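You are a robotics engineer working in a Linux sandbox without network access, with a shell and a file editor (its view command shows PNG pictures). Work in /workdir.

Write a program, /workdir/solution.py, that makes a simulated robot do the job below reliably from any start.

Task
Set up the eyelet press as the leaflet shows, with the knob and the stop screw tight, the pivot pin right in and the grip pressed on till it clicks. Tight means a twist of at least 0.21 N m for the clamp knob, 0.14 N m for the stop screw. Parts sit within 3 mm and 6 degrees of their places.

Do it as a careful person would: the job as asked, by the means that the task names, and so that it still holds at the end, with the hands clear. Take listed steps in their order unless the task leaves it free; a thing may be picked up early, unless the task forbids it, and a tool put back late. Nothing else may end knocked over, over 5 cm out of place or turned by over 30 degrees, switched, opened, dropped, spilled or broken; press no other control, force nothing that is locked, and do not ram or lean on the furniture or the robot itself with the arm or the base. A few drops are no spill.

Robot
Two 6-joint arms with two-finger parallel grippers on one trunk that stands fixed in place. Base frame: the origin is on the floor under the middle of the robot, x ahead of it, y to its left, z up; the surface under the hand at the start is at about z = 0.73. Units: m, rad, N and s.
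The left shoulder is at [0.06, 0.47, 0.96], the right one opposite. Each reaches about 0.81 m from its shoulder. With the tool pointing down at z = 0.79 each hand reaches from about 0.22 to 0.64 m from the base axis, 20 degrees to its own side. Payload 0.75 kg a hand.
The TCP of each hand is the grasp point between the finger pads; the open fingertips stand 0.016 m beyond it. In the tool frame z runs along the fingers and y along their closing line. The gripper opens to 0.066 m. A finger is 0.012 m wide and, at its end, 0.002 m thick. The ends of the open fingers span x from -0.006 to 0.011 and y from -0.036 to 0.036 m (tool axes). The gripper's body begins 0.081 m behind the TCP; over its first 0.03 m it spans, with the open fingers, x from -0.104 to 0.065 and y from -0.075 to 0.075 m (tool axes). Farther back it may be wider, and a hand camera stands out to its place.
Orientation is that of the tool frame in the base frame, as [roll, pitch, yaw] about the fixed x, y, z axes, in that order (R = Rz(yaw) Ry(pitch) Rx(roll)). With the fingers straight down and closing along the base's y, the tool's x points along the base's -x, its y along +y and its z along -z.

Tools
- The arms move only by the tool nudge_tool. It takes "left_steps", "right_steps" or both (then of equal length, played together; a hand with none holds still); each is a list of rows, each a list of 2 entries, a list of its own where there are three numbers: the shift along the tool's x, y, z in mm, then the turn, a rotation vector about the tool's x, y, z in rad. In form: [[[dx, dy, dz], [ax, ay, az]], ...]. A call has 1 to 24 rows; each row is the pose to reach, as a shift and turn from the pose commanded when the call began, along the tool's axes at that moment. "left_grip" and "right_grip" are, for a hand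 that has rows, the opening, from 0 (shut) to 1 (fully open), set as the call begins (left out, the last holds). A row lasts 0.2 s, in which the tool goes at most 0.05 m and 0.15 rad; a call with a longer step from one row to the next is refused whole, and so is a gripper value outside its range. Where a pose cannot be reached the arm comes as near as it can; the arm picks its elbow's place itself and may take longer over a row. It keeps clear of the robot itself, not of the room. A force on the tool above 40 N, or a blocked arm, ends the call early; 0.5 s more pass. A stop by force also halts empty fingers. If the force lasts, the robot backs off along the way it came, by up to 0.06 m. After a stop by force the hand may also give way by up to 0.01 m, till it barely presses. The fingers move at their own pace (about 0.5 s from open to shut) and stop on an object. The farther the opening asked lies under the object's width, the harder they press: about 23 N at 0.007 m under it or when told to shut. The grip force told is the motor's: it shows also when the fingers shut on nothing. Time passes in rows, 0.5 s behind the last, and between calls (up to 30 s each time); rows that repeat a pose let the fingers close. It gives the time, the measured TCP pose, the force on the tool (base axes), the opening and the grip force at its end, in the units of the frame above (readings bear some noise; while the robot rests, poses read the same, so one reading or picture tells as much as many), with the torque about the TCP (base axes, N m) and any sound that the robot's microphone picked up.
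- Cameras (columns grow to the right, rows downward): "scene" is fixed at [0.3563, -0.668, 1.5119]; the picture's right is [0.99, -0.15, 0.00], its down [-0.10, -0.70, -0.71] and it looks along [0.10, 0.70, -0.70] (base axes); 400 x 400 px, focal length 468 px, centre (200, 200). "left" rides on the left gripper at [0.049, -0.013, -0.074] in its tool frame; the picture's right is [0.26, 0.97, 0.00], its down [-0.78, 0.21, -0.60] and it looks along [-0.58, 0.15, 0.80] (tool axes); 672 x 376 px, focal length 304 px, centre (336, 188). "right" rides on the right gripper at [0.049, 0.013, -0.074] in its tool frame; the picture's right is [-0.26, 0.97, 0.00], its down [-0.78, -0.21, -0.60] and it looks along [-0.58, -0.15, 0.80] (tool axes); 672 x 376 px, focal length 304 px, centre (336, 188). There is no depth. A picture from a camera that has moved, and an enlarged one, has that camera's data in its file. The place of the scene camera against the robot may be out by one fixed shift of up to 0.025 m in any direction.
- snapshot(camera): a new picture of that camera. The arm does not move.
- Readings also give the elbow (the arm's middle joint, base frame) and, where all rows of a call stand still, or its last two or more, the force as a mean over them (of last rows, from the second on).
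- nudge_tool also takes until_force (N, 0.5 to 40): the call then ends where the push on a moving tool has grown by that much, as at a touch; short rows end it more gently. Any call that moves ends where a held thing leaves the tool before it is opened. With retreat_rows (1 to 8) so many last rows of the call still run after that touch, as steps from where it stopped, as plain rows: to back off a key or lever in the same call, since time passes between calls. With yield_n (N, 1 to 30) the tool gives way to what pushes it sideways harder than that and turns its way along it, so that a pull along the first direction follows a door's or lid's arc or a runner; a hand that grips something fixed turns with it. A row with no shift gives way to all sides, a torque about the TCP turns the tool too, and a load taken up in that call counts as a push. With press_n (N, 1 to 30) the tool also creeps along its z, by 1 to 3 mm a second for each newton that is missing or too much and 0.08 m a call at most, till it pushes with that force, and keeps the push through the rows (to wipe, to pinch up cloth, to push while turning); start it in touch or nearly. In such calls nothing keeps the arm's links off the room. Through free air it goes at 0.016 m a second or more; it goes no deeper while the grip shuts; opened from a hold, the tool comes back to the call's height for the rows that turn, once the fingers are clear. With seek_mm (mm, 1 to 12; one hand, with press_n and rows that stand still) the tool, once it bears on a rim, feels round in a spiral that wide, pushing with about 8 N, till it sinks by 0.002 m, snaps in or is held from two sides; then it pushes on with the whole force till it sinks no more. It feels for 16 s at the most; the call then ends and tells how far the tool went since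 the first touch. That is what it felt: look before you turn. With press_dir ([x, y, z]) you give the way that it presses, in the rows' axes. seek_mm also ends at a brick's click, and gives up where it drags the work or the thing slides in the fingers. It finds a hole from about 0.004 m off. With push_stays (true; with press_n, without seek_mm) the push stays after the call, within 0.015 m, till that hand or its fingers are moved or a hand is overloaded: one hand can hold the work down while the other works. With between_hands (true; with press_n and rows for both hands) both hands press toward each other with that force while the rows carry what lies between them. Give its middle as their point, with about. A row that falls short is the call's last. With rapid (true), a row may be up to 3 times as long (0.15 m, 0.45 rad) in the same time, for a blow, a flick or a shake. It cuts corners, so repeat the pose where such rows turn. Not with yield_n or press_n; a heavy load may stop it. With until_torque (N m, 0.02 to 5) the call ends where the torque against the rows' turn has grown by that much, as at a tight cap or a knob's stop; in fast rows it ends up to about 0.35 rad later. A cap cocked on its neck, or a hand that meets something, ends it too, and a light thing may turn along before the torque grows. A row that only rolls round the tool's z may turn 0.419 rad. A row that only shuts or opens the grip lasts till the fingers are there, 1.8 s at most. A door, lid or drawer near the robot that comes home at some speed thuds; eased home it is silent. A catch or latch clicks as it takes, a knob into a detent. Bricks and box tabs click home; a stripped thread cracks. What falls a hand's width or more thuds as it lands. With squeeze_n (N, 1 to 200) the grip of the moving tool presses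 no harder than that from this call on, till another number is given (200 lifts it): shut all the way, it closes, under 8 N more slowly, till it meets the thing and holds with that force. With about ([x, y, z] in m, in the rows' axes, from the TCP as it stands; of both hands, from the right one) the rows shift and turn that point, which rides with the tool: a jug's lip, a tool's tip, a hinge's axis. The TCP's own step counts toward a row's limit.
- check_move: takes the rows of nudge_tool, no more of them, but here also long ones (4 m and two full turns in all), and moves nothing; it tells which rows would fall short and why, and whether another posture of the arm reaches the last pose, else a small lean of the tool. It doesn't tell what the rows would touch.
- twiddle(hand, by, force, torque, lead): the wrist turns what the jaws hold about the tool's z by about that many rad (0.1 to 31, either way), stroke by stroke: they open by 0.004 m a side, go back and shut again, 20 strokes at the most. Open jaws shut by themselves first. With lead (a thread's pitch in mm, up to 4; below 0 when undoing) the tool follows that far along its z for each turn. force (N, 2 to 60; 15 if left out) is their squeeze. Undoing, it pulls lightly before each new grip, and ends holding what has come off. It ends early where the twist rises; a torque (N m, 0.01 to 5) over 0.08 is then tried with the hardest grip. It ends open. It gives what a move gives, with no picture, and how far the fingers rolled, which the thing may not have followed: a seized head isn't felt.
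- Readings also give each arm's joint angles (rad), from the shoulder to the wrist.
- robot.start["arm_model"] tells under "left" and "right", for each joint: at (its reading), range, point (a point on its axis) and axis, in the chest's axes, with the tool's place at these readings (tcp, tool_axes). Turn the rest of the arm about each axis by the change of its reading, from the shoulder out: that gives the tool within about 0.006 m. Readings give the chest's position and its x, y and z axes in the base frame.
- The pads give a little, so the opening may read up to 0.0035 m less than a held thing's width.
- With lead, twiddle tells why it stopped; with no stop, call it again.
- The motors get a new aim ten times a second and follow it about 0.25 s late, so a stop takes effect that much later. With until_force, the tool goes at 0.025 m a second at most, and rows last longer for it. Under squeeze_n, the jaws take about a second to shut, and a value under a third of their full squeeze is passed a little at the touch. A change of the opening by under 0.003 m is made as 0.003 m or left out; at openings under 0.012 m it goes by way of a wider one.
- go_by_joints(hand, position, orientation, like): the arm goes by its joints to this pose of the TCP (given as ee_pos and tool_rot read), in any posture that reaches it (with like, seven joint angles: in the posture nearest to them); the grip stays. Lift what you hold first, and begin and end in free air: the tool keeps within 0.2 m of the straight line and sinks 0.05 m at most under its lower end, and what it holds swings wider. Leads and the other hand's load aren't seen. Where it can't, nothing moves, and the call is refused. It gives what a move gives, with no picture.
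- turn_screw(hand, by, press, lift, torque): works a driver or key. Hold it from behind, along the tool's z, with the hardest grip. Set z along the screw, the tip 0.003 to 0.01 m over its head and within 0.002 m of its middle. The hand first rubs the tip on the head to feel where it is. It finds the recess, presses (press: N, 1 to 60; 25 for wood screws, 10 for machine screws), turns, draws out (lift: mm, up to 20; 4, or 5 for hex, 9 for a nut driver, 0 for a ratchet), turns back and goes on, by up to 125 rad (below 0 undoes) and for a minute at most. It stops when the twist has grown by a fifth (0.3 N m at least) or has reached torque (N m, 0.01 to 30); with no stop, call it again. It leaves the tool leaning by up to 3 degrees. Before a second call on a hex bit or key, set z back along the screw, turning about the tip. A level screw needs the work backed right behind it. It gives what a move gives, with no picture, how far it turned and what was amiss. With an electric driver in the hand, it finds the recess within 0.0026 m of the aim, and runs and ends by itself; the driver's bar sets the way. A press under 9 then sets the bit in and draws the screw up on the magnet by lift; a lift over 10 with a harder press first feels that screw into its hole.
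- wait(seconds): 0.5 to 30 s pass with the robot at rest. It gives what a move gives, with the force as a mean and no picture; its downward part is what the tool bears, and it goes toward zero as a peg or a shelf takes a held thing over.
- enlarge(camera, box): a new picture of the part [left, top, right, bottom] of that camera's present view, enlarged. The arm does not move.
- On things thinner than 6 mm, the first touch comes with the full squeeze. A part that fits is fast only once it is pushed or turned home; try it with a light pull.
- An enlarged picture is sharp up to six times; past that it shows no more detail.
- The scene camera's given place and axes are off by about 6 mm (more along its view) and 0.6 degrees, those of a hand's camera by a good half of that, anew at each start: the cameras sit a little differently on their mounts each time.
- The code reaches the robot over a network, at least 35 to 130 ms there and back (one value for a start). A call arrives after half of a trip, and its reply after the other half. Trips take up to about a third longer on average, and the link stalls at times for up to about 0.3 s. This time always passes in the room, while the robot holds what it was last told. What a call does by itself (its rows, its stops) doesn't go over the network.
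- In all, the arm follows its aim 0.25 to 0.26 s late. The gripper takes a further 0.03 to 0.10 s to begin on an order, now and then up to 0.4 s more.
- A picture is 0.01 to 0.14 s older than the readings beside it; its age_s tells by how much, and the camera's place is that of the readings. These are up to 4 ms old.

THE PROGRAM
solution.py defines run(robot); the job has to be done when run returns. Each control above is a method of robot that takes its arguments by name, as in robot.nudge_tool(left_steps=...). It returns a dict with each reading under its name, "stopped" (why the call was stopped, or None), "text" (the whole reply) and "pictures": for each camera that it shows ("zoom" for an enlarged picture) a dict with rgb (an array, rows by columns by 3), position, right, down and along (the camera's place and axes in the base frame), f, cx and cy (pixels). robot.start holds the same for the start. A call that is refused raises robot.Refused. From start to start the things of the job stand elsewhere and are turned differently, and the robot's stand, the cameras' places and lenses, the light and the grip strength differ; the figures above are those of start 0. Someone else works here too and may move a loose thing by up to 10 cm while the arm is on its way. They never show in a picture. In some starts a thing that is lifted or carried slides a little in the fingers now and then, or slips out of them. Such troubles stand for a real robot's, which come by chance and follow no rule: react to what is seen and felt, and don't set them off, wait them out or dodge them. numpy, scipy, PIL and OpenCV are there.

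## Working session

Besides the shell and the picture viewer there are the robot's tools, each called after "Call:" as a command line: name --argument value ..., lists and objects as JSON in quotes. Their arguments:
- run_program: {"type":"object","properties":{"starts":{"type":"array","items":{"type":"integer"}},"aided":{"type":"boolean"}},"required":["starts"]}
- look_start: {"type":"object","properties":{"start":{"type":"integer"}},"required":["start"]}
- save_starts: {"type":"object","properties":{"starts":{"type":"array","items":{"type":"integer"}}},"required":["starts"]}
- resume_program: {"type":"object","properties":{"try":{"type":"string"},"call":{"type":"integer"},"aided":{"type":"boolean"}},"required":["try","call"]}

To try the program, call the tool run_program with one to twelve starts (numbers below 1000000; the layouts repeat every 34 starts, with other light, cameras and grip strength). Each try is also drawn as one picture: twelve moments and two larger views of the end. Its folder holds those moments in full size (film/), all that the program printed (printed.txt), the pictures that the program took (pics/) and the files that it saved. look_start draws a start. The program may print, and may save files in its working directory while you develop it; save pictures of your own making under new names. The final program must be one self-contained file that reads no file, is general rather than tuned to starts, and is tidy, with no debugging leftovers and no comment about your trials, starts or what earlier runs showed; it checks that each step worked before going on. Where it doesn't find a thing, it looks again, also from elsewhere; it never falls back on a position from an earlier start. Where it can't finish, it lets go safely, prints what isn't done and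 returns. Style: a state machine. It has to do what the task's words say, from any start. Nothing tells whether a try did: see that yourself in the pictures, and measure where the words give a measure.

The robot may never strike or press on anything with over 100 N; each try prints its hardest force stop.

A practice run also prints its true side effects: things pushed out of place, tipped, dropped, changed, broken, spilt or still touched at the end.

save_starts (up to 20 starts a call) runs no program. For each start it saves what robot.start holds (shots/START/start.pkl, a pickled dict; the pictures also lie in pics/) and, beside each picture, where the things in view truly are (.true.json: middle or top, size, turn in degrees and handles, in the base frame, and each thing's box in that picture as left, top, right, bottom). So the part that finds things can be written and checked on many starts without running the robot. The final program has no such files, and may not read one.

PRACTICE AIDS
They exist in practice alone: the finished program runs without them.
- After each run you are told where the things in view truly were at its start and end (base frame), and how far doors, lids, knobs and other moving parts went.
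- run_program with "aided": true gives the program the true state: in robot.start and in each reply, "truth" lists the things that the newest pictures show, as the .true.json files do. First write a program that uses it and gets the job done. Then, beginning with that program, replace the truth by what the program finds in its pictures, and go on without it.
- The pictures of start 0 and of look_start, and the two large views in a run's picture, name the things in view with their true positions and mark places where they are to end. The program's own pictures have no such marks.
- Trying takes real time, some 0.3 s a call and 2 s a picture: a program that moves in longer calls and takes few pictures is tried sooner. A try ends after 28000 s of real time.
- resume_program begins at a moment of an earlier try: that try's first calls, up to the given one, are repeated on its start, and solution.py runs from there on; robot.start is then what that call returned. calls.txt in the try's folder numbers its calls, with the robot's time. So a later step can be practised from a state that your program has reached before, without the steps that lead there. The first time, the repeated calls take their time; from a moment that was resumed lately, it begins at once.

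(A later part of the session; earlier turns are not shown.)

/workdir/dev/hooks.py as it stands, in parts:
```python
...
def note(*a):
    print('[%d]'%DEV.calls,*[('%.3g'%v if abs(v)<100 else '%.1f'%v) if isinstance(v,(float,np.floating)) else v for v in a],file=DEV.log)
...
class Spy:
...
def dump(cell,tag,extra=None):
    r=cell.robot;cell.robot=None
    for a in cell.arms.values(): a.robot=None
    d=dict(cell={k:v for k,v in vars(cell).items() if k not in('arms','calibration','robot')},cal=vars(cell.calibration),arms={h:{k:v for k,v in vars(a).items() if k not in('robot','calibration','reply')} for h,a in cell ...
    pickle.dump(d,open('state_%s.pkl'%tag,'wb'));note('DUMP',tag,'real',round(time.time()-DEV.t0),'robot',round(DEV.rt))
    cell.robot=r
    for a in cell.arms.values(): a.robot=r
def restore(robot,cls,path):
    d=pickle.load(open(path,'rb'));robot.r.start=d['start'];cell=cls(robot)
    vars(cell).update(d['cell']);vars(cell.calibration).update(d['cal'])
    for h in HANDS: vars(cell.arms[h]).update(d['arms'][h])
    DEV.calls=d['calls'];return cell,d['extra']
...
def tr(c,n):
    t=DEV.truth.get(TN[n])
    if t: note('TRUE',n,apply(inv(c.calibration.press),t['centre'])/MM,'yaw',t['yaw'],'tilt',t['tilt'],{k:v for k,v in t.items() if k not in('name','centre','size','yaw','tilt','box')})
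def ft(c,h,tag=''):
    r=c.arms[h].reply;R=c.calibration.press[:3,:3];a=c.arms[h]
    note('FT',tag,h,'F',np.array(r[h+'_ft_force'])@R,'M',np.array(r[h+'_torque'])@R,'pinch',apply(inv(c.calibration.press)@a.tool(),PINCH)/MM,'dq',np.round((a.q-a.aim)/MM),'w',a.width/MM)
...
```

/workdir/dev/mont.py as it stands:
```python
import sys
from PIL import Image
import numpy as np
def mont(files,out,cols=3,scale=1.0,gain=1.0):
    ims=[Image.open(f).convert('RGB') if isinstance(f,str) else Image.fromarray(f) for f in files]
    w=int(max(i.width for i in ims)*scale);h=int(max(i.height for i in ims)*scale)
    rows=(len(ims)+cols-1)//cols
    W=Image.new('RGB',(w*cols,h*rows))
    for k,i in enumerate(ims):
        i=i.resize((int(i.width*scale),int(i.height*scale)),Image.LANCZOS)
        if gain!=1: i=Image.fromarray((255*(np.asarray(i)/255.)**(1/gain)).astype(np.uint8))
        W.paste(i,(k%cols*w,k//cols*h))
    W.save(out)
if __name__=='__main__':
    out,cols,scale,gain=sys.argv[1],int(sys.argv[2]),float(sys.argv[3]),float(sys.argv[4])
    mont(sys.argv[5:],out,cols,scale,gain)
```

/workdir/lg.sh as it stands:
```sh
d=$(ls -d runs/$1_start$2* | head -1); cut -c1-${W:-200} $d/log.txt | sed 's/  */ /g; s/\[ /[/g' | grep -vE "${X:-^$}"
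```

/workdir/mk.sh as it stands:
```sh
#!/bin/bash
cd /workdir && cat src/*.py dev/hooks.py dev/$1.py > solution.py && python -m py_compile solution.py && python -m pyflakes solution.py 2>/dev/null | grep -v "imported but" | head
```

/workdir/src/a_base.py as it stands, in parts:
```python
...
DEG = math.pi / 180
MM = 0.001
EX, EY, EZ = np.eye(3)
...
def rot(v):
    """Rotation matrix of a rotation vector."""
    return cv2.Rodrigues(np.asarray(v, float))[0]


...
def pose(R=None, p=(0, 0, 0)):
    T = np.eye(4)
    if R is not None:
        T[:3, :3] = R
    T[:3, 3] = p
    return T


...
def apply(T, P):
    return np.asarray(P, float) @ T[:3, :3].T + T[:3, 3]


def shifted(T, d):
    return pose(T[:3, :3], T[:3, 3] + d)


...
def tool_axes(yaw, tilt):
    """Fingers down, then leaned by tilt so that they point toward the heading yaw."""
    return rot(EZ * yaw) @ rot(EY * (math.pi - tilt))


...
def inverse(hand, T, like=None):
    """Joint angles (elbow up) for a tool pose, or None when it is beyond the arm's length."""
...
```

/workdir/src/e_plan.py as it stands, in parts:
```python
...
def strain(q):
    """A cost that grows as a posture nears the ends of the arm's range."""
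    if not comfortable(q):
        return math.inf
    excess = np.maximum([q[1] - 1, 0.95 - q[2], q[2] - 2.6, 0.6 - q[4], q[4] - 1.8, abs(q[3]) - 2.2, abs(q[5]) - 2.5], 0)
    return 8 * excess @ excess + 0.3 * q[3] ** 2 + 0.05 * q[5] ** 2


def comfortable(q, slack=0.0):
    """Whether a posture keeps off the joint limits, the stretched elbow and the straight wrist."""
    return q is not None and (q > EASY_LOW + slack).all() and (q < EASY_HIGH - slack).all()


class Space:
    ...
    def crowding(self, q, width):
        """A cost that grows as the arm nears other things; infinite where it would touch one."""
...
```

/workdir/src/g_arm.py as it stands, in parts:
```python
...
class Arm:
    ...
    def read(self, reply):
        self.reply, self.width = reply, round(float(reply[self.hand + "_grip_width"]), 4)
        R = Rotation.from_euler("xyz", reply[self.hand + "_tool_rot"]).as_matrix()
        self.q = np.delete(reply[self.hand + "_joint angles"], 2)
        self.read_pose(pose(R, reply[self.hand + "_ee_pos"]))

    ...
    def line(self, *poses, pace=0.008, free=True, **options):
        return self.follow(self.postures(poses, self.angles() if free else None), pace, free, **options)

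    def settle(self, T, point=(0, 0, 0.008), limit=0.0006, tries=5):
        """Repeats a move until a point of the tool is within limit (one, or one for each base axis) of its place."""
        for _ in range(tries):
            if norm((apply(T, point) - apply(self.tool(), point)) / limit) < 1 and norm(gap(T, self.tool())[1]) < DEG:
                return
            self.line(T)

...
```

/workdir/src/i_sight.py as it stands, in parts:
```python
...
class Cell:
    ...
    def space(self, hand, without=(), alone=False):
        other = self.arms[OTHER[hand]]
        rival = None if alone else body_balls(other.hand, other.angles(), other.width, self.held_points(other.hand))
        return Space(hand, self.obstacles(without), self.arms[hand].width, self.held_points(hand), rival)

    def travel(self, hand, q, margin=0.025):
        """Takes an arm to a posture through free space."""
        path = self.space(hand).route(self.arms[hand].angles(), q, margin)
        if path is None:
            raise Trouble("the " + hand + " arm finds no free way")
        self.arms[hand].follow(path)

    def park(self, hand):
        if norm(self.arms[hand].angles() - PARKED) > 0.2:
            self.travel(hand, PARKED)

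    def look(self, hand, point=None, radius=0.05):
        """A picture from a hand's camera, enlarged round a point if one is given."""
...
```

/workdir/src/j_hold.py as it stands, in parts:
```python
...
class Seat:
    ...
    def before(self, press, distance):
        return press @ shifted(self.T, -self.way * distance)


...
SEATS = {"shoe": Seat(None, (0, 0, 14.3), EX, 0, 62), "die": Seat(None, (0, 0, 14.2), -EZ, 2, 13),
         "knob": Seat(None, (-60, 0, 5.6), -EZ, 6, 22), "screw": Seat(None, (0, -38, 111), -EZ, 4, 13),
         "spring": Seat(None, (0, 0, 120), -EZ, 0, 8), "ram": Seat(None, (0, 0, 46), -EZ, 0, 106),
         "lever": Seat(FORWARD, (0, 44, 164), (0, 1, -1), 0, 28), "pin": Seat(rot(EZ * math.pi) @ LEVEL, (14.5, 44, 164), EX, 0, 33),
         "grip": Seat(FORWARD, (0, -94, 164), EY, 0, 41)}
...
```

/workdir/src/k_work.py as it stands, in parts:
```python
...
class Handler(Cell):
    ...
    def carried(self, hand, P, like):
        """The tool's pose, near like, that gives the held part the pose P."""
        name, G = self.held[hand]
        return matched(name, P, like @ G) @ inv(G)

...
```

```bash
cd /workdir && cat src/j_hold.py src/k_work.py dev/hooks.py dev/t7.py dev/t8.py
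```

```text
# --------------------------------------------------------- choosing a grasp

class Seat:
    """A part's place in the press's frame, the way it goes in, and how far (mm) before the place it is let go and lined up."""

    def __init__(self, R, place, way, release, entry):
        self.T, self.way = pose(R, np.multiply(place, MM)), unit(way)
        self.release, self.entry = release * MM, entry * MM

    def before(self, press, distance):
        return press @ shifted(self.T, -self.way * distance)


FORWARD = rot(-EZ * 90 * DEG) @ LEVEL
SEATS = {"shoe": Seat(None, (0, 0, 14.3), EX, 0, 62), "die": Seat(None, (0, 0, 14.2), -EZ, 2, 13),
         "knob": Seat(None, (-60, 0, 5.6), -EZ, 6, 22), "screw": Seat(None, (0, -38, 111), -EZ, 4, 13),
         "spring": Seat(None, (0, 0, 120), -EZ, 0, 8), "ram": Seat(None, (0, 0, 46), -EZ, 0, 106),
         "lever": Seat(FORWARD, (0, 44, 164), (0, 1, -1), 0, 28), "pin": Seat(rot(EZ * math.pi) @ LEVEL, (14.5, 44, 164), EX, 0, 33),
         "grip": Seat(FORWARD, (0, -94, 164), EY, 0, 41)}
# Where each part may be pinched: how far along it (mm), its width there (mm), and the cost of that choice.
PINCHES = {"shoe": [(-36, 29.8, 0), (-50, 29.8, 0.5), (-20, 29.8, 1)], "die": [(15, 22, 0), (17.5, 22, 0.5)], "knob": [(32.5, 27.2, 0), (35.5, 27.2, 1.5)],
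           "screw": [(28, 21.2, 0), (31, 21.2, 2), (12.5, 10.5, 5)], "spring": [(17, 21.5, 0)], "ram": [(105, 26, 0), (70, 13.9, 4)],
           "lever": [(73, 12.1, 0), (88, 12.1, 4)], "pin": [(39.5, 17.8, 0), (43, 17.8, 1.5)], "grip": [(31, 21.3, 0), (42, 21.3, 2)]}


class Hold:
    """A way to hold a part: the part's pose G in the tool's frame, and its width between the fingers."""

    def __init__(self, G, width, cost=0.0):
        self.G, self.width, self.cost = G, width, cost


@lru_cache(maxsize=None)
def holds(name):
    found = []
    for (along, width, cost), lean in itertools.product(PINCHES[name], range(-170, 171, 10)):
        for depth, yaw in itertools.product((7, 11.5), (0,) if name in TURNED else (0, math.pi)):
            R = (LEVEL if name == "lever" else np.eye(3)) @ tool_axes(yaw, lean * DEG)
            pinch = np.array([0, 0, along], float)
            if name == "shoe":
                depth, pinch = 13, np.array([along, 0, 3.5 * math.cos(lean * DEG) + 5.6 * abs(math.sin(lean * DEG)) + depth / 4.5])
            G = inv(pose(R, (pinch - R @ (2.2, 0, depth)) * MM))
            balls = hand_balls("left", round(width) + 2)
            if (name in TURNED or abs(lean) <= 70) and (SHAPES[name].distance(apply(inv(G), balls[:, :3])) > balls[:, 3]).all():
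                ideal = 70 if name in ("pin", "grip") else 0
                found.append(Hold(G, width * MM, cost + 0.2 * (depth - 7) + ((abs(lean) - ideal) / 70) ** 2))
    return found


def flipped(T):
    """The spring's pose, end for end."""
    return T @ pose(rot(EX * math.pi), (0, 0, 0.026))


def alike(name, T, step=15):
    """All the poses in which a part looks the same as in T."""
    if name not in TURNED:
        return [T] + [T @ pose(rot(EZ * math.pi))] * (name == "lever")
    R = rot(EZ * heading(T[:3, 2])) @ rot(EY * math.acos(np.clip(T[2, 2], -1, 1)))
    poses = [pose(R @ rot(EZ * spin * DEG), T[:3, 3]) for spin in range(0, 360, step)]
    return poses + [flipped(P) for P in poses if name == "spring"]


def matched(name, T, like):
    """Of the poses in which a part looks the same as in T, the one nearest to another."""
    if name not in TURNED:
        return min(alike(name, T), key=lambda P: norm(gap(P, like)[1]))
    if name == "spring" and T[:3, 2] @ like[:3, 2] < 0:
        T = flipped(T)
    return pose(rot(swing(like[:3, 2], T[:3, 2])) @ like[:3, :3], T[:3, 3])


class Stance:
    """The tool's pose T where a hand takes or leaves a part, with the shifts by which the part gets clear from there."""

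    def __init__(self, hand, hold, T, exits, seated=False):
        self.hand, self.hold, self.T, self.exits, self.seated = hand, hold, T, exits, seated
        self.q = inverse(hand, T)
        self.cost = strain(self.q) + (0 if seated else 8 * T[2, 1] ** 2)
        self.checked, self.opening, self.back = False, OPEN, EZ

    def passage(self, space, shifts, width):
        """The worst cost met when the tool is shifted so."""
        worst, last = 0.0, self.q
        for d in shifts:
            q = inverse(self.hand, shifted(self.T, d))
            if not comfortable(q) or np.abs(q - last).max() > 0.8:
                return math.inf
            worst, last = max(worst, space.crowding(q, width) + strain(q) - strain(self.q)), q
            if worst == math.inf:
                break
        return worst

    def check(self, space):
        """Adds the cost of nearby things, and settles how wide the fingers open and how the empty hand comes and goes."""
        self.checked = True
        extra, self.opening = min((space.crowding(self.q, self.hold.width + gap) + cost, self.hold.width + gap)
                                  for gap, cost in ((0.02, 0), (0.012, 0.5), (0.007, 2)))
        if extra < math.inf:
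            ways = [(-self.T[:3, 2], 0), (unit(EZ - self.T[:3, 1] * self.T[2, 1]), 0.7)]
            coming, self.back = min(((self.passage(space, np.outer((0.012, 0.03, 0.06), way), self.opening) + cost, way)
                                     for way, cost in ways), key=lambda option: option[0])
            stops = [np.zeros(3)] + list(self.exits)
            shifts = [d for a, b in zip(stops, stops[1:]) for d in np.linspace(a, b, int(norm(b - a) / 0.025) + 2)]
            extra += (coming + self.passage(space, shifts, self.hold.width)) / 2
        self.cost += extra


def cheapest_chain(name, places, spaces, goals, held=None):
    """The stances, taking and leaving by turns, that bring a part from the first place, or from a hand, to a goal.

    Each place is (pose, exits, seated). Stances are checked against the surroundings only when they come into question.
    """
    grips = [held] * bool(held) + [(hand, hold) for hand in spaces for hold in holds(name)]
    table = {}
    for i, (P, exits, seated) in enumerate(places):
        poses = np.array(alike(name, P))
        for k, (hand, hold) in enumerate(grips):
            tools = poses @ inv(hold.G)
            slant = 0.75 if i == 0 or seated or (held and k == 0) else 0.1
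            tools = tools[(tools[:, 2, 2] < (0.2 if seated else -0.3)) & (np.abs(tools[:, 2, 1]) < slant)]
            table[i, k] = sorted((Stance(hand, hold, T, exits, seated) for T in tools), key=lambda stance: stance.cost)
    costs = np.array([[table[i, k][0].cost if table[i, k] else math.inf for k in range(len(grips))] for i in range(len(places))])
    fees = np.array([hold.cost + 7 for _, hold in grips])
    while True:
        in_hand = [np.r_[0, np.full(len(grips) - 1, math.inf)] if held else costs[0] + fees]
        lying = [(in_hand[0] + costs).min(1)]
        for _ in range(3):
            in_hand.append((lying[-1][:, None] + costs).min(0) + fees)
            lying.append((in_hand[-1] + costs).min(1))
        total, moves, place = min((lying[n][i], n, i) for n in range(4) for i in goals)
        if total == math.inf:
            return []
        cells = []
        for n in range(moves, -1, -1):
            k = (in_hand[n] + costs[place]).argmin()
            cells.append((place, k))
            place = (lying[n - 1] + costs[:, k]).argmin() if n else 0
            cells += [(place, k)] * bool(n or not held)
        cell = next((cell for cell in cells[-1:] + cells if not table[cell][0].checked), None)
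        if cell is None:
            return [table[cell][0] for cell in cells[::-1]]
        table[cell][0].check(spaces[grips[cell[1]][0]])
        table[cell].sort(key=lambda stance: stance.cost)
        costs[cell] = table[cell][0].cost


# ------------------------------------------------------------------ handling

# The tilts in which a part may be put down on the bench.
LAID = {"shoe": (0,), "die": (0, 62), "knob": (90, 180), "screw": (90, 180), "spring": (0, 90), "ram": (86,), "lever": (90,),
        "pin": (85, 180), "grip": (90,)}


class Handler(Cell):
    """Takes parts up and puts them down."""

    def __init__(self, robot):
        super().__init__(robot)
        self.fitted, self.ground, self.last_seen = [], [], {}

    def free_spots(self, name):
        """Clear spots of the bench, among those where things have been seen to stand: one for each hand and one for both."""
        press = self.calibration.press
        self.ground += [apply(T, np.vstack(SHAPES[n].pieces)[::5])[:, :2] for n, T in self.things.items() if n in RESTS]
        self.ground.append(apply(press, [(-0.17, -0.1, 0), (-0.17, 0.2, 0), (0.05, 0, 0)])[:, :2])
        hull = ConvexHull(np.vstack(self.ground))
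        self.ground = [hull.points[hull.vertices]]
        cells = np.array([(x, y, BENCH_Z + 0.005) for x in np.arange(0.26, 0.62, 0.01) for y in np.arange(-0.4, 0.45, 0.01)])
        cells = cells[(cells[:, :2] @ hull.equations[:, :2].T + hull.equations[:, 2]).max(1) < 0]
        room = np.min([shape.distance(apply(inv(T), cells)) for shape, T in self.obstacles([name])], axis=0) - SHAPES[name].radius
        tight = np.maximum(0.07 - room, 0) ** 2 * 40 + 10 * (room < 0.008)
        reach = [np.abs(np.linalg.norm((cells - SHOULDER[hand])[:, :2], axis=1) - 0.42) for hand in HANDS]
        return [cells[(tight + far).argmin()] for far in reach + [np.maximum(*reach)]]

    def plan(self, name, aside=False, hands=HANDS, without=()):
        """Stances that bring a part to its seat, or only out of the way."""
        press, seat, up = self.calibration.press, SEATS[name], [EZ * (0.05 if name == "ram" else 0.035)]
        held = next(((hand, Hold(G, self.arms[hand].width + 0.002)) for hand, (n, G) in self.held.items() if n == name), None)
        places = [] if held else [(self.things[name], up, False)]
        for spot, tilt in itertools.product(self.free_spots(name), LAID[name]):
            places += [(laid(name, rot(EZ * yaw * DEG) @ rot(EY * tilt * DEG), spot), up, False)
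                       for yaw in range(0, 360, 30 if tilt % 180 else 360)]
        goals = range(not held, len(places))
        if not aside:
            out = press[:3, :3] @ seat.way * (seat.release - seat.entry)
            places.append((seat.before(press, seat.release), [out] + [out + EZ * 0.02] * (name == "shoe"), True))
            goals = [len(places) - 1]
        spaces = {hand: Space(hand, self.obstacles((name,) + tuple(without)), OPEN) for hand in hands}
        return cheapest_chain(name, places, spaces, goals, held)

    def aimed(self, name, stance):
        """The tool's pose for a stance, by the latest sight of the part."""
        return matched(name, self.things[name], stance.T @ stance.hold.G) @ inv(stance.hold.G)

    def lose(self, name):
        self.last_seen[name] = middle(name, self.things.pop(name))
        self.certainty.pop(name, None)
        raise Trouble("the " + name + " is not where it was")

    def take(self, name, stance):
        """Comes to a part in two stages, looking at each, grips it and lifts it."""
        hand, arm, T = stance.hand, self.arms[stance.hand], stance.T
        self.park(OTHER[hand])
        arm.opening = OPEN
        self.travel(hand, inverse(hand, shifted(T, stance.back * 0.06)))
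        for distance in (0.024, 0):
            if not self.sharpen(hand, name):
                self.lose(name)
            T = self.aimed(name, stance)
            if norm(gap(T, stance.T)[0]) > 0.006 or norm(gap(T, stance.T)[1]) > 10 * DEG:
                raise Trouble("the " + name + " lies otherwise than was thought")
            arm.opening = stance.opening
            arm.line(shifted(T, stance.back * (distance + 0.002)))
        arm.settle(T, PINCH, (0.0015, 0.0015, 0.001))
        note("at part", (inv(T) @ arm.tool())[:3, 3] / MM)
        before = inv(arm.tool()) @ self.things[name]
        arm.grip(0)
        note("gripped", name, arm.width / MM, arm.reply[hand + "_finger_force"])
        if abs(arm.width - stance.hold.width) > 0.005:
            arm.grip(stance.opening)
            arm.line(shifted(T, stance.back * 0.06))
            raise Trouble("the fingers missed the " + name)
        self.held[hand] = (name, shifted(before, EY * (middle(name, stance.hold.G) - middle(name, before))[1]))
        del self.things[name]
        arm.line(*[shifted(T, d) for d in stance.exits], free=False)
        self.check_held(hand)

    def check_held(self, hand):
        """Makes sure that a part is still in the fingers, and measures how it sits there."""
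        arm, (name, G) = self.arms[hand], self.held[hand]
        if arm.width < 0.003 or not self.inspect(hand):
            raise Trouble("the " + name + " has slipped")

    def let_go(self, stance):
        """Opens the fingers and draws the hand away."""
        arm = self.arms[stance.hand]
        name, G = self.held.pop(stance.hand)
        self.things[name] = arm.tool() @ G
        self.certainty.pop(name, None)
        arm.relax()
        arm.grip(stance.opening)
        arm.line(shifted(arm.tool(), stance.back * 0.06), pace=0.012)

    def carried(self, hand, P, like):
        """The tool's pose, near like, that gives the held part the pose P."""
        name, G = self.held[hand]
        return matched(name, P, like @ G) @ inv(G)

    def put(self, stance):
        """Lays the held part on the bench."""
        hand, arm, P = stance.hand, self.arms[stance.hand], stance.T @ stance.hold.G
        name = self.held[hand][0]
        self.travel(hand, inverse(hand, shifted(stance.T, stance.exits[-1])))
        self.check_held(hand)
        T = self.carried(hand, P, stance.T)
        arm.line(shifted(T, EZ * 0.004))
        arm.line(shifted(T, -EZ * 0.0005), pace=0.003, free=False)
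        self.let_go(stance)
        if not self.sharpen(hand, name):
            self.lose(name)

    def misfit(self, hand):
        """How far the held part is from its seat: along its way in, and across it."""
        name, G = self.held[hand]
        press, seat = self.calibration.press, SEATS[name]
        way, place = press[:3, :3] @ seat.way, press @ seat.T
        d = gap(matched(name, self.arms[hand].tool() @ G, place), place)[0]
        return d @ way, d - way * (d @ way)

    def line_up(self, stance, offset):
        """Holds a part just before its seat, by fresh sights of both."""
        hand, arm = stance.hand, self.arms[stance.hand]
        seat = SEATS[self.held[hand][0]]
        self.sight_press(hand, [self.look(hand)])
        self.check_held(hand)
        where(self, hand)
        T = shifted(self.carried(hand, seat.before(self.calibration.press, seat.entry), stance.T), offset)
        arm.line(T)
        arm.settle(T, self.held[hand][1][:3, 3], 0.001, 3)

# ---- dev hooks
import os,time,pickle,traceback
np.set_printoptions(precision=2,suppress=True,linewidth=170)
class DEV: calls=0;t0=time.time();n=0;log=open('log.txt','w',buffering=1);truth={};simt=0;rt=0
def note(*a):
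    print('[%d]'%DEV.calls,*[('%.3g'%v if abs(v)<100 else '%.1f'%v) if isinstance(v,(float,np.floating)) else v for v in a],file=DEV.log)
def show(tag,view,items=(),others=(),on=True):
    if not on: return
    im=(255*(view.rgb/255.)**(1/1.5)).astype(np.uint8)
    cols=[(255,255,0),(0,255,0),(255,0,255),(0,255,255),(255,0,0),(255,255,255)]
    for k,(shape,T) in enumerate(items):
        for u,v in np.rint(view.project(apply(T,shape.P[view.samples(shape,T,others,3000)]))[0]).astype(int): im[v,u]=cols[k%6]
    os.makedirs('dbg',exist_ok=True);DEV.n+=1;cv2.imwrite('dbg/%04d_%03d_%s.jpg'%(DEV.calls,DEV.n,tag),im[...,::-1],[1,92])
class Spy:
    def __init__(s,r): s.__dict__['r']=r
    def __getattr__(s,k):
        a=getattr(s.r,k)
        if k in('start','Refused'): return a
        def f(**kw):
            DEV.calls+=1;t=time.time();r=a(**kw);DEV.rt+=time.time()-t
            for t in r.get('truth') or []: DEV.truth[t['name']]=t
            if r.get('stopped'): note('STOPPED',k,r['stopped'])
            if k not in('snapshot','enlarge'):
                ex=[l for l in r['text'].split('\n') if not l.startswith(('time_s','left_','right_','chest','left joints','right joints','stops so far','stopped in'))]
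                if ex: note('TEXT',ex)
            return r
        return f
def dump(cell,tag,extra=None):
    r=cell.robot;cell.robot=None
    for a in cell.arms.values(): a.robot=None
    d=dict(cell={k:v for k,v in vars(cell).items() if k not in('arms','calibration','robot')},cal=vars(cell.calibration),arms={h:{k:v for k,v in vars(a).items() if k not in('robot','calibration','reply')} for h,a in cell.arms.items()},extra=extra if not isinstance(extra,Stance) else dict(vars(extra),hold=vars(extra.hold)),calls=DEV.calls,start=r.start)
    pickle.dump(d,open('state_%s.pkl'%tag,'wb'));note('DUMP',tag,'real',round(time.time()-DEV.t0),'robot',round(DEV.rt))
    cell.robot=r
    for a in cell.arms.values(): a.robot=r
def restore(robot,cls,path):
    d=pickle.load(open(path,'rb'));robot.r.start=d['start'];cell=cls(robot)
    vars(cell).update(d['cell']);vars(cell.calibration).update(d['cal'])
    for h in HANDS: vars(cell.arms[h]).update(d['arms'][h])
    DEV.calls=d['calls'];return cell,d['extra']
TN={'die':'eyelet die','knob':'clamp knob','screw':'stop screw','spring':'return spring','ram':'press ram','pin':'pivot pin','grip':'lever grip','lever':'press lever','shoe':'die shoe','rack':'tooling rack','rest':'lever rest'}
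def start_no(): return int(os.getcwd().split('start')[1].split('_')[0])
def tr(c,n):
    t=DEV.truth.get(TN[n])
    if t: note('TRUE',n,apply(inv(c.calibration.press),t['centre'])/MM,'yaw',t['yaw'],'tilt',t['tilt'],{k:v for k,v in t.items() if k not in('name','centre','size','yaw','tilt','box')})
def ft(c,h,tag=''):
    r=c.arms[h].reply;R=c.calibration.press[:3,:3];a=c.arms[h]
    note('FT',tag,h,'F',np.array(r[h+'_ft_force'])@R,'M',np.array(r[h+'_torque'])@R,'pinch',apply(inv(c.calibration.press)@a.tool(),PINCH)/MM,'dq',np.round((a.q-a.aim)/MM),'w',a.width/MM)
def where(c,h):
    n,G=c.held[h];X=inv(c.calibration.press)@c.arms[h].tool()@G
    note('HELD',n,'at',X[:3,3]/MM,'z',X[:3,2]/DEG,'x',X[:3,0]/DEG if n in('shoe','lever') else '')
TN={'die':'eyelet die','knob':'clamp knob','screw':'stop screw','spring':'return spring','ram':'press ram','pin':'pivot pin','grip':'lever grip','lever':'press lever','shoe':'die shoe','rack':'tooling rack','rest':'lever rest'}
def run(robot):
    robot=Spy(robot);c=Cell(robot)
    for h in HANDS:
        c.park(OTHER[h]);c.find_press(h);c.things={'clutter':pose(None,MIDDLE),'backdrop':c.calibration.press};c.calibrate(h)
    dump(c,'cal',DEV.truth)
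    P=c.calibration.press
    miss=c.survey(['rest'],apply(P,(-.05,-.25,0)),.15)+c.survey(['rack'],apply(P,(-.05,.28,0)),.15)+c.survey(['shoe','spring','screw','knob','die'],apply(P,(-.05,.2,0)),.2)
    note('MISSING',miss)
    for n,T in c.things.items():
        if n in TN and TN[n] in DEV.truth: note('ERR',n,(middle(n,T)-DEV.truth[TN[n]]['centre'])/MM,math.acos(np.clip(T[2,2],-1,1))/DEG,DEV.truth[TN[n]]['tilt'])
    dump(c,'sur',DEV.truth)
def spy(c,h,point,side):
    o=OTHER[h]
    if side is not None and not c.visit(o,point,.16,side,without=[c.held[h][0]],room=.02): return note('no vantage')
    v=c.look(o);z=c.look(o,point,.04);c.sight_press(o,[v,z]);n,G=c.held[h]
    f=fit_edges(SHAPES[n],c.arms[h].tool()@G,[z],spread(.002,.02),c.screens(o,[n]),(8,5,3,2,1.5))
    note('OBS',merit(f),f.count,gap(c.arms[h].tool()@G,f.T)[0]@c.calibration.press[:3,:3]/MM,'ray',unit(point-z.T[:3,3])@c.calibration.press[:3,:3])
    show('obs',z,[(SHAPES[n],f.T)],c.screens(o,[n]))
def ins(c,n,obs=True,over=.002):
    while True:
        s=c.plan(n)[0]
        if not c.held: c.take(n,s);tr(c,n)
        elif not s.seated: c.put(s);tr(c,n)
        else: break
    h=s.hand;arm=c.arms[h];seat=SEATS[n]
    c.travel(h,inverse(h,shifted(s.T,s.exits[-1])))
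    for k in range(2): c.line_up(s,EZ*.001*(n=='shoe'))
    where(c,h)
    if obs: spy(c,h,(arm.tool()@c.held[h][1])[:3,3]+EZ*.004,(-.6,-.6*SIDE[OTHER[h]],.6))
    N=int((seat.entry-seat.release)/(.016 if n in('shoe','ram') else .004))+1
    for d in np.linspace(seat.entry,seat.release-over,N+1)[1:]:
        arm.line(c.carried(h,seat.before(c.calibration.press,d),s.T),free=False,pace=.004);a,b=c.misfit(h);note('STEP',d/MM,a/MM,b@c.calibration.press[:3,:3]/MM)
        if a-d>.006: break
    ft(c,h)
    return s
def run(robot):
    robot=Spy(robot);c,_=restore(robot,Handler,'/workdir/runs/014_start17/state_sur.pkl');c.things.pop('clutter',None)
    try:
      for n in('shoe','die','knob'):
        s=ins(c,n,n!='shoe');h=s.hand;arm=c.arms[h]
        if n=='shoe':
            c0=arm.command.copy();L=[]
            P,A,T=joint_frames(h,arm.q);J=twists(P,A,T[:3,3]);c1=c0+np.dot((0,0,-12),J[:3])/STIFFNESS
            for j in range(6):
                for sg in(1,-1):
                    arm.send([c1+np.eye(6)[j]*sg*[.02,.02,.015,.04,.03,.06][j]]*4);r=arm.reply
                    L.append((arm.q-arm.command,J.T@np.r_[r.get(h+'_mean force',r[h+'_ft_force']),r[h+'_torque']]))
                note('KP',j+1,(L[-1][1]-L[-2][1])[j]/(L[-1][0]-L[-2][0])[j],(L[-1][0]-L[-2][0])/MM,L[-1][1]-L[-2][1])
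            arm.line(c.carried(h,SEATS[n].before(c.calibration.press,-.001),s.T),free=False,push=c.calibration.press[:3,0]*6);ft(c,h)
        c.check_held(h);tr(c,n);where(c,h)
        if n=='knob': dump(c,'held',s)
        c.let_go(s);c.sharpen(h,n);tr(c,n);note('RESULT',(inv(c.calibration.press)@c.things[n])[:3,2:].T/MM)
    except Exception: note(traceback.format_exc())
    dump(c,'end')
```

```bash
cd /workdir && ls runs | tail -30 && ls runs/016_start17* && ls pics | head -30 && cat dev/util.py dev/p1.py dev/p2.py dev/lay.py
```

```text
008_start9
009_start3
009_start9
010_start0
011_start11
011_start12
011_start15
011_start19
011_start2
011_start4
011_start5
011_start6
011_start7
011_start8
012_start0
012_start4
012_start6
012_start9
013_start0
013_start16
013_start17
013_start4
013_start6
013_start9
014_start0
014_start17
014_start2
014_start9
015_start17
016_start17
calls.txt
dbg
film
film.png
log.txt
pics
printed.txt
solution.py
state_end.pkl
state_held.pkl
all.png
m.png
import os;os.environ["OMP_NUM_THREADS"]=os.environ["OPENBLAS_NUM_THREADS"]="1"
import pickle,sys,glob,os,time,numpy as np,cv2
sys.path.insert(0,'/workdir/dev')
from mont import mont
for _f in sorted(glob.glob('/workdir/src/*.py')): exec(compile(open(_f).read(),_f,'exec'))
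np.set_printoptions(precision=2,suppress=True,linewidth=170)
def reading(r,h):
    return pose(Rotation.from_euler('xyz',r[h+'_tool_rot']).as_matrix(), r[h+'_ee_pos'])
def campose(p): return pose(Rotation.from_matrix(np.c_[p['right'],p['down'],p['along']]).as_matrix(),p['position'])
def ortho(p,T,o,a,b,ra,rb,s=4,gam=1.5,grid=10):
    A,B=np.meshgrid(np.arange(ra[0],ra[1],np.sign(ra[1]-ra[0])/s),np.arange(rb[0],rb[1],np.sign(rb[1]-rb[0])/s))
    c=apply(T,(np.array(o)+A[...,None]*a+B[...,None]*b)*MM)
    im=cv2.remap(p['rgb'],(p['cx']-.5+p['f']*c[...,0]/c[...,2]).astype('f'),(p['cy']-.5+p['f']*c[...,1]/c[...,2]).astype('f'),cv2.INTER_CUBIC)
    im=(255*(im/255.)**(1/gam)).astype(np.uint8)
    for u in range(-300,300,grid):
        for v in range(-300,300,grid):
            q=(int((u-ra[0])*s*np.sign(ra[1]-ra[0])),int((v-rb[0])*s*np.sign(rb[1]-rb[0])))
            cv2.circle(im,q,1,(255,255,0),-1)
            if v==0: cv2.putText(im,str(u),(q[0]-8,10),0,.3,(255,0,0))
            if u==0: cv2.putText(im,str(v),(0,q[1]+3),0,.3,(255,0,0))
    return im
def draw(view,items,scale=1,gam=1.4,others=(),most=3000):
    im=(255*(view.rgb/255.)**(1/gam)).astype(np.uint8)
    im=cv2.resize(im,None,fx=scale,fy=scale,interpolation=cv2.INTER_CUBIC)
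    cols=[(255,255,0),(0,255,0),(255,0,255),(0,255,255),(255,0,0),(255,255,255)]
    for k,(shape,T) in enumerate(items):
        i=view.samples(shape,T,others,most)
        uv=(view.project(apply(T,shape.P[i]))[0]+.5)*scale-.5
        for u,v in np.rint(uv).astype(int): im[v,u]=cols[k%6]
    return im
def vortho(view,T,*a,**k):
    return ortho(dict(rgb=view.rgb,f=view.f,cx=view.centre[0]+.5,cy=view.centre[1]+.5),inv(view.T)@T,*a,**k)
from util import *
def note(*a): pass
class R: pass
def offline(path,cls=None):
    d=pickle.load(open(path,'rb'));r=R();r.start=d['start'];c=(cls or Handler)(r)
    vars(c).update(d['cell']);vars(c.calibration).update(d['cal'])
    for h in HANDS: vars(c.arms[h]).update(d['arms'][h])
    c.things.pop('clutter',None)
    return c
def desc(s):
    G=s.hold.G
    return '%s c%.1f+%.1f tilt%.0f cam%+.1f open+%.0f q%s'%(s.hand[0],s.cost,s.hold.cost,math.acos(-s.T[2,2])/DEG,s.T[2,0],(s.opening-s.hold.width)/MM,np.round(s.q[2:],1))
if __name__=='__main__':
  for path in sys.argv[1:]:
    c=offline(path+'/state_sur.pkl');print(path,c.calibration.press[:2,3],heading(c.calibration.press[:3,0])/DEG)
    for n in SEATS:
        t=time.time();ch=c.plan(n)
        print('  ',n,'%.1fs'%(time.time()-t),' | '.join(desc(s) for s in ch))
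        c.things[n]=c.calibration.press@SEATS[n].T
from p1 import *
import collections
def why(c,n,seated):
    press,seat=c.calibration.press,SEATS[n]
    out = press[:3, :3] @ seat.way * (seat.release - seat.entry)
    P,ex=(seat.before(press,seat.release),[out]) if seated else (c.things[n],[EZ*.035])
    names={id(v):k for k,v in SHAPES.items()}
    for h in HANDS:
        sp=Space(h,c.obstacles((n,)),OPEN);cnt=collections.Counter()
        for H in holds(n):
            for A in alike(n,P):
                T=A@inv(H.G)
                if T[2,2]>.2: continue
                s=Stance(h,H,T,ex,seated)
                if s.q is None: cnt['far']+=1;continue
                if s.cost==math.inf: cnt['q3' if s.q[2]<.5 else 'q5' if abs(s.q[4])<.25 else 'lim%d'%np.argmax(np.maximum(EASY_LOW-s.q,s.q-EASY_HIGH))]+=1;continue
                if sp.crowding(s.q,H.width+.007)==math.inf:
                    B,r=body_balls(h,s.q,H.width+.007);g={'bench':(B[:,2]-r).min()-BENCH_Z,'stand':(off_stand(B)-r).min()-.005}
                    for sh,back,_ in sp.obstacles: g[names[id(sh)]]=(sh.distance(apply(back,B))-r).min()
                    cnt[min(g,key=g.get)]+=1;continue
                s.check(sp);cnt['ok' if s.cost<math.inf else 'passage']+=1
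        print('     ',n,'seat' if seated else 'pick',h,dict(cnt))
if __name__=='__main__':
  for path in sys.argv[1:]:
    c=offline(path+'/state_sur.pkl');print(path)
    for n in SEATS:
        if not c.plan(n): why(c,n,0);why(c,n,1)
        c.things[n]=c.calibration.press@SEATS[n].T
import json,pickle,numpy as np
T={}
for i in range(20):
    d={}
    for c in ('scene','left','right'):
        for t in json.load(open(f'shots/{i}/pics/000_{c}.true.json'))['things']:
            d[t['name']]=t
    T[i]=d
names=sorted({n for d in T.values() for n in d})
for n in names:
    print(n, {tuple(d[n]['size']) for d in T.values() if n in d})
    if n in('press lever','pivot pin','lever grip','press ram'): continue
    print('  '+' | '.join(f"{i}:{d[n]['centre'][0]*1000:.0f},{d[n]['centre'][1]*1000:.0f},{d[n]['centre'][2]*1000:.0f} y{d[n]['yaw']:.0f} t{d[n]['tilt']}" for i,d in T.items() if n in d))
for i in range(20):
    s=pickle.load(open(f'shots/{i}/start.pkl','rb'))
    p=s['pictures']
    print(i,s['chest position'],s['arm_model']['left']['point'][1],p['scene']['position'],p['scene']['f'],p['left']['f'],p['right']['f'],T[i].get('lever rest',{}).get('foot_top_z'))
```

View /workdir/start0/pics/000_scene.png

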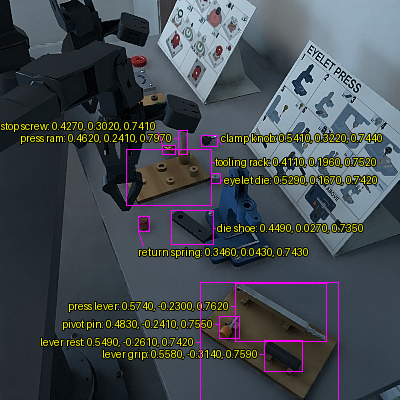

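```bash
cd /workdir && python - <<'E'
s=open('dev/t8.py').read()
a=s.index("            c0=arm.command.copy()");b=s.index("            arm.line(c.carried(h,SEATS[n].before(c.calibration.press,-.001)")
s=s[:a]+s[b:]
open('dev/t8.py','w').write(s)
E
./mk.sh t8
```

```text
(no output)
```

Call:
resume_program --try "014_start17" --call 89 --aided true

```text
start 17: the program ran to its end; ended at 473 s after 128 calls; force stops 0; side effects: none; picture: runs/017_start17/film.png
truly, at the start (base frame, m): die shoe middle [0.242, 0.116, 0.735], turned 52.0 degrees; eyelet die middle [0.419, 0.479, 0.742], turned -79.0 degrees; return spring middle [0.24, 0.051, 0.743], turned -115.0 degrees; press ram middle [0.329, 0.451, 0.797], turned -72.0 degrees; press lever middle [0.452, -0.078, 0.762], turned 134.0 degrees; pivot pin middle [0.39, -0.009, 0.755], turned -101.0 degrees; clamp knob middle [0.426, 0.317, 0.744], turned 51.0 degrees; stop screw middle [0.291, 0.256, 0.741], turned 36.0 degrees; lever grip middle [0.374, -0.113, 0.759], turned -101.0 degrees; lever rest middle [0.411, -0.075, 0.742], turned -101.0 degrees; tooling rack middle [0.279, 0.405, 0.752], turned -72.0 degrees; eyelet press leaflet middle [0.663, 0.163, 0.863], turned -87.0 degrees
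truly, at the end (base frame, m): die shoe middle [0.348, 0.107, 0.749], turned -78.0 degrees; eyelet die middle [0.381, 0.115, 0.756], turned -5.0 degrees; return spring middle [0.24, 0.051, 0.743], turned -115.0 degrees; press ram middle [0.329, 0.451, 0.797], turned -72.0 degrees; press lever middle [0.452, -0.078, 0.762], turned 134.0 degrees; pivot pin middle [0.39, -0.009, 0.755], turned -101.0 degrees; clamp knob middle [0.321, 0.102, 0.761], turned -128.0 degrees; stop screw middle [0.291, 0.256, 0.741], turned 36.0 degrees; lever grip middle [0.374, -0.113, 0.759], turned -101.0 degrees; lever rest middle [0.411, -0.075, 0.742], turned -101.0 degrees; eyelet press leaflet middle [0.663, 0.163, 0.863], turned -87.0 degrees; tooling rack middle [0.279, 0.405, 0.752], turned -72.0 degrees
```

```bash
cd /workdir && bash lg.sh 017 17; ls runs/017_start17/dbg | tail -12; tail -3 runs/017_start17/calls.txt | cut -c1-200
```

```text
[92] record shoe 0.812 [242.04 118.76 734.57] [-0. -0. 1.] 1.27
[94] record shoe 0.799 [241.8 119.11 734.54] [-0. -0. 1.] 1.16
[96] at part [-0.26 0.26 -0.31]
[97] gripped shoe 29.6 32.9
[99] inspect shoe 0.866 340 [0.11 0.34 -0.22] [0.58 0.25 -0.1 ] 29.6
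[99] TRUE shoe [-137.66 31.25 37.73] yaw 52 tilt 1 {'foot_top_z': [0.763, 0.774]}
[102] press left 0.785 258 [-0.89 0.67 0.49]
[103] inspect shoe 0.822 371 [0.21 -0.64 -0.72] [0.44 0.48 -0.07] 29.6
[103] HELD shoe at [-62.1 0.13 33.52] z [0.54 0.21 57.29] x [57.29 0.02 -0.54]
[105] press left 0.789 298 [0.05 0.15 -0.23]
[106] inspect shoe 0.864 347 [0.19 0.14 0.13] [-0.47 -0.55 0.08] 29.6
[106] HELD shoe at [-61.7 1.12 15.38] z [-0.67 -0.45 57.29] x [57.29 0.45 0.68]
[110] HELD shoe at [-62.81 1.14 14.55] z [0.19 -0.25 57.29] x [57.3 0.07 -0.19]
[111] STEP 46 46.5 [0. 0.27 0.06]
[112] STEP 30 31 [0. 0.5 0.17]
[113] STEP 14 14.8 [0. -0.16 0.3 ]
[114] STEP -2 -0.493 [-0. -0.15 0.32]
[114] FT left F [-6.84 13.27 0.9 ] M [-0.37 -0.14 -0.08] pinch [-49.32 0.19 25.7 ] dq [1. -1. 3. 5. -1. -2.] w 29.6
[115] FT left F [-11.6 9.05 -1.8 ] M [-0.48 0.16 0.05] pinch [-49.18 0.37 25.8 ] dq [-1. -1. 1. 6. -0. -8.] w 29.6
[116] inspect shoe 0.869 349 [0.38 -0.04 -0.46] [0.2 0.27 -0.03] 29.6
[116] TRUE shoe [-34.32 -1.54 18.53] yaw -78 tilt 0 {'foot_top_z': [0.744, 0.754]}
[116] HELD shoe at [0.27 0.11 14.09] z [0.5 0.19 57.29] x [57.29 -0.04 -0.5 ]
[120] record shoe 0.826 [349.56 110.22 748.88] [0. -0. 1.] -0.856
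[120] TRUE shoe [-34.32 -1.54 18.53] yaw -78 tilt 0 {'foot_top_z': [0.744, 0.754]}
[120] RESULT [[0. -0. 1000. ]
 [0.73 0.39 13.65]]
[124] record die 0.723 [419.72 480. 741.95] [0. -0. 1.] -1.46
[126] record die 0.709 [419.52 480.33 741.83] [0. -0. 1.] -0.858
[128] at part [0.69 -1.09 -0.11]
[129] gripped die 20.4 33
[131] inspect die 0.788 275 [-0.23 0.04 -1.08] [0.07 0.59 -0.09] 20.4
[131] TRUE die [111.58 346.02 47.53] yaw -79 tilt 1 {'foot_top_z': [0.766, 0.79]}
[138] press left 0.861 246 [-0.31 0.31 -0.03]
[139] inspect die 0.826 279 [0. -0.08 3.14] [0.12 -5.48 -0.16] 20.4
[139] HELD die at [1.56 2.37 24.53] z [-5.09 -1.71 57.04] x 
[144] press left 0.836 285 [-0.11 -0.02 0.08]
[145] inspect die 0.831 277 [-0.01 -0.01 0.07] [-0.11 -0.09 0.11] 20.4
[145] HELD die at [-0.1 1.15 26.16] z [0.01 -0.79 57.29] x 
[149] HELD die at [-0.78 -0.1 26.27] z [0.1 0.01 57.3 ] x 
[153] press right 0.714 460 [-0.6 1.12 0.85]
[153] OBS 0.812 172 [0. -0.87 0.51] ray [0.36 0.93 -0.11]
[154] STEP 8.67 10.1 [-0.48 0.28 -0. ]
[155] STEP 4.33 8.96 [-0.77 0.52 -0. ]
[156] STEP 0 8.87 [-0.76 0.73 -0. ]
[156] FT left F [-9.2 19.08 14.9 ] M [0.12 0.17 0.08] pinch [-3.24 -1.59 44.08] dq [-1. -21. 6. 2. 6. 0.] w 20.4
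[157] inspect die 0.834 259 [-0.06 0.02 0.06] [-0.14 0.13 0.14] 20.4
[157] TRUE die [-0.33 -2.53 34.65] yaw -6 tilt 1 {'foot_top_z': [0.753, 0.777]}
[157] HELD die at [1.08 -0.71 23.07] z [-0.09 0.57 57.29] x 
[161] record die 0.79 [381.84 117.33 755.75] [0. 0. 1.] -0.867
[161] TRUE die [-0.12 -1.55 25.65] yaw -6 tilt 0 {'foot_top_z': [0.744, 0.768]}
[161] RESULT [[0. 0. 1000. ]
 [1.17 0.57 13.82]]
[166] record knob 0.714 [426.68 319.09 743.62] [-0.63 -0.78 -0. ] -0.152
[168] record knob 0.747 [426.47 319. 743.68] [-0.63 -0.78 -0. ] -0.459
[170] at part [-0.17 -0.35 0.25]
[171] gripped knob 26.4 32.7
[173] inspect knob 0.812 275 [-0.07 0.03 -0.59] [-0.13 -0.03 0.23] 26.4
[173] TRUE knob [85.33 188.01 49.65] yaw -28 tilt 90 {'foot_top_z': [0.765, 0.794]}
[177] inspect knob 0.858 276 [0.17 -0.03 -0.27] [0.05 0.18 -0.09] 26.4
[183] record knob 0.779 [403.88 299.58 743.58] [-0.01 1. -0. ] -1.35
[183] TRUE knob [58.74 173.12 13.65] yaw -180.0 tilt 90 {'foot_top_z': [0.728, 0.76]}
[186] record knob 0.784 [403.91 298.7 743.65] [-0.01 1. 0. ] -1.06
[188] record knob 0.837 [403.66 298.82 743.64] [-0.01 1. 0. ] -1.03
[190] at part [-0.37 0.07 -0.3 ]
[191] gripped knob 26.4 33
[193] inspect knob 0.855 222 [-0.21 -0.01 -1.28] [-0.09 0.36 -0.11] 26.4
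[193] TRUE knob [58.53 172.14 48.65] yaw -180.0 tilt 90 {'foot_top_z': [0.763, 0.795]}
[197] press left 0.825 358 [-0.31 -0.28 -0.27]
[198] inspect knob 0.779 220 [0.23 -0.1 -0.2 ] [-0.03 -0.16 -0.04] 26.4
[198] HELD knob at [-60.77 1.88 26.84] z [0.01 -0.07 57.3 ] x 
[201] press left 0.831 353 [-0.39 0.03 0.11]
[202] inspect knob 0.783 221 [0.09 0.06 -0.04] [-0.04 -0.07 -0.05] 26.4
[202] HELD knob at [-60.16 0.03 27.91] z [-0.06 0.04 57.3 ] x 
[203] HELD knob at [-59.99 0.2 27.82] z [0.01 -0.04 57.3 ] x 
[207] press right 0.726 692 [-0.22 0.19 -0.27]
[207] OBS 0.815 182 [0.2 -0.91 0.42] ray [-0.53 0.6 -0.59]
[208] STEP 18.4 18.6 [-0.55 -0.6 -0. ]
[209] STEP 14.8 15.2 [-0.73 0.68 -0. ]
[210] STEP 11.2 11.7 [-1.04 1.54 -0. ]
[211] STEP 7.6 8.57 [-1.09 1.36 -0. ]
[212] STEP 4 8.49 [-1.3 1.6 -0. ]
[212] FT left F [-4.93 23.81 12.3 ] M [-0.12 0.16 -0.12] pinch [-60.08 -3.17 47.55] dq [-2. -7. -4. -2. 5. -6.] w 26.4
[213] inspect knob 0.779 220 [0. 0.01 0.04] [-0.03 0.05 -0.04] 26.4
[213] TRUE knob [-60.96 -3.36 33.59] yaw -128.0 tilt 0 {'foot_top_z': [0.744, 0.783]}
[213] HELD knob at [-58.8 -1.5 14.07] z [-0.21 0.19 57.3 ] x 
[213] DUMP held real 241 robot 226
[217] record knob 0.69 [322.06 103.59 763.26] [-0. -0. 1.] 1.91
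[217] TRUE knob [-61.74 -2.18 30.59] yaw -128.0 tilt 0 {'foot_top_z': [0.742, 0.781]}
[217] RESULT [[-0. 0. 1000. ]
 [-60.38 -0.84 13.35]]
[217] DUMP end real 250 robot 234
0168_017_sharp_knob.jpg
0173_018_held_knob.jpg
0177_019_held_knob.jpg
0183_020_sharp_knob.jpg
0186_021_sharp_knob.jpg
0188_022_sharp_knob.jpg
0193_023_held_knob.jpg
0198_024_held_knob.jpg
0202_025_held_knob.jpg
0207_026_obs.jpg
0213_027_held_knob.jpg
0217_028_sharp_knob.jpg
215 469.4 s nudge_tool
216 473.3 s nudge_tool
217 473.4 s enlarge
```

```bash
cd /workdir
cat > dev/t9.py <<'E'
def axial(c,n,h,P,along,depth=7):
    sp=c.space(h,[n],True);out=[]
    for a in range(0,360,10):
        R=rot(EZ*a*DEG)@tool_axes(0,0)
        T=pose(R,apply(P,(0,0,along*MM))-R@np.array((0,0,depth))*MM);q=inverse(h,T)
        out.append((a,T,q,(strain(q)+sp.crowding(q,.037)) if comfortable(q) else math.inf))
    return out
def run(robot):
    robot=Spy(robot);c,_=restore(robot,Handler,'/workdir/runs/017_start17/state_end.pkl')
    try:
        h='left';arm=c.arms[h];n='knob';c.park('right')
        P=c.calibration.press@pose(None,(-.06,0,.0117))
        o=axial(c,n,h,P,32.5);note([(a,round(q[5],1),round(k,1)) for a,T,q,k in o if q is not None])
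        a,T,q,k=min(o,key=lambda v:v[3])
        arm.opening=.045;c.travel(h,inverse(h,shifted(T,EZ*.04)));arm.line(T);arm.settle(T)
        dump(c,'over',(a,T))
        for i in range(8):
            r=robot.twiddle(hand=h,by=6.28,force=15,torque=.25,lead=1.5);arm.read(r);note('TW',r['time_s'],arm.q);ft(c,h)
            c.look(h);tr(c,n)
            if r['stopped']: break
    except Exception: note(traceback.format_exc())
    dump(c,'end')
E
./mk.sh t9
```

```text
(no output)
```

Call:
resume_program --try "017_start17" --call 217 --aided true

```text
start 17: the program ran to its end; ended at 521 s after 12 calls; force stops 0; side effects: none; picture: runs/018_start17/film.png
truly, at the start (base frame, m): die shoe middle [0.242, 0.116, 0.735], turned 52.0 degrees; eyelet die middle [0.419, 0.479, 0.742], turned -79.0 degrees; return spring middle [0.24, 0.051, 0.743], turned -115.0 degrees; press ram middle [0.329, 0.451, 0.797], turned -72.0 degrees; press lever middle [0.452, -0.078, 0.762], turned 134.0 degrees; pivot pin middle [0.39, -0.009, 0.755], turned -101.0 degrees; clamp knob middle [0.426, 0.317, 0.744], turned 51.0 degrees; stop screw middle [0.291, 0.256, 0.741], turned 36.0 degrees; lever grip middle [0.374, -0.113, 0.759], turned -101.0 degrees; lever rest middle [0.411, -0.075, 0.742], turned -101.0 degrees; tooling rack middle [0.279, 0.405, 0.752], turned -72.0 degrees; eyelet press leaflet middle [0.663, 0.163, 0.863], turned -87.0 degrees
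truly, at the end (base frame, m): die shoe middle [0.347, 0.107, 0.749], turned -78.0 degrees; eyelet die middle [0.423, 0.465, 0.741], turned -60.0 degrees; return spring middle [0.24, 0.051, 0.743], turned -115.0 degrees; press ram middle [0.334, 0.449, 0.797], turned -74.0 degrees; press lever middle [0.452, -0.078, 0.762], turned 134.0 degrees; pivot pin middle [0.39, -0.009, 0.755], turned -101.0 degrees; clamp knob middle [0.208, 0.116, 0.744], turned 99.0 degrees; stop screw middle [0.291, 0.256, 0.741], turned 36.0 degrees; lever grip middle [0.374, -0.113, 0.759], turned -101.0 degrees; lever rest middle [0.411, -0.075, 0.742], turned -101.0 degrees; tooling rack middle [0.281, 0.404, 0.752], turned -74.0 degrees; eyelet press leaflet middle [0.663, 0.163, 0.863], turned -87.0 degrees; board cover middle [0.453, -0.463, 0.743], turned 12.0 degrees
```

```bash
cd /workdir && W=600 bash lg.sh 018 17
```

```text
[219] [(0, np.float64(0.9), np.float64(2.5)), (10, np.float64(1.1), np.float64(2.5)), (20, np.float64(1.3), np.float64(inf)), (30, np.float64(1.5), np.float64(inf)), (40, np.float64(1.6), np.float64(inf)), (50, np.float64(1.8), np.float64(inf)), (60, np.float64(2.0), np.float64(inf)), (70, np.float64(2.2), np.float64(inf)), (80, np.float64(2.3), np.float64(inf)), (90, np.float64(2.5), np.float64(inf)), (100, np.float64(2.7), np.float64(inf)), (110, np.float64(2.9), np.float64(inf)), (120, np.float64(3.0), inf), (130, np.float64(-3.1), inf), (140, np.float64(-2.9), np.float64(inf)), (150, np.fl
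[227] DUMP over real 260 robot 15
[228] STOPPED twiddle the grip shut on nothing
[228] TEXT ['fingers rolled: 0.297', 'strokes: 1', 'stopped: the grip shut on nothing']
[228] TW 521.1 [1. 0.6 1.72 -0.1 0.79 0.61]
[228] FT left F [0.81 -2.01 2.7 ] M [0.39 0.05 0.03] pinch [-70.17 0.05 33.72] dq [61. -4. 53. -129. -84. -512.] w 0
[229] TRUE knob [-169.49 34.63 13.59] yaw 99 tilt 90 {'foot_top_z': [0.725, 0.763]}
[229] DUMP end real 285 robot 40
```

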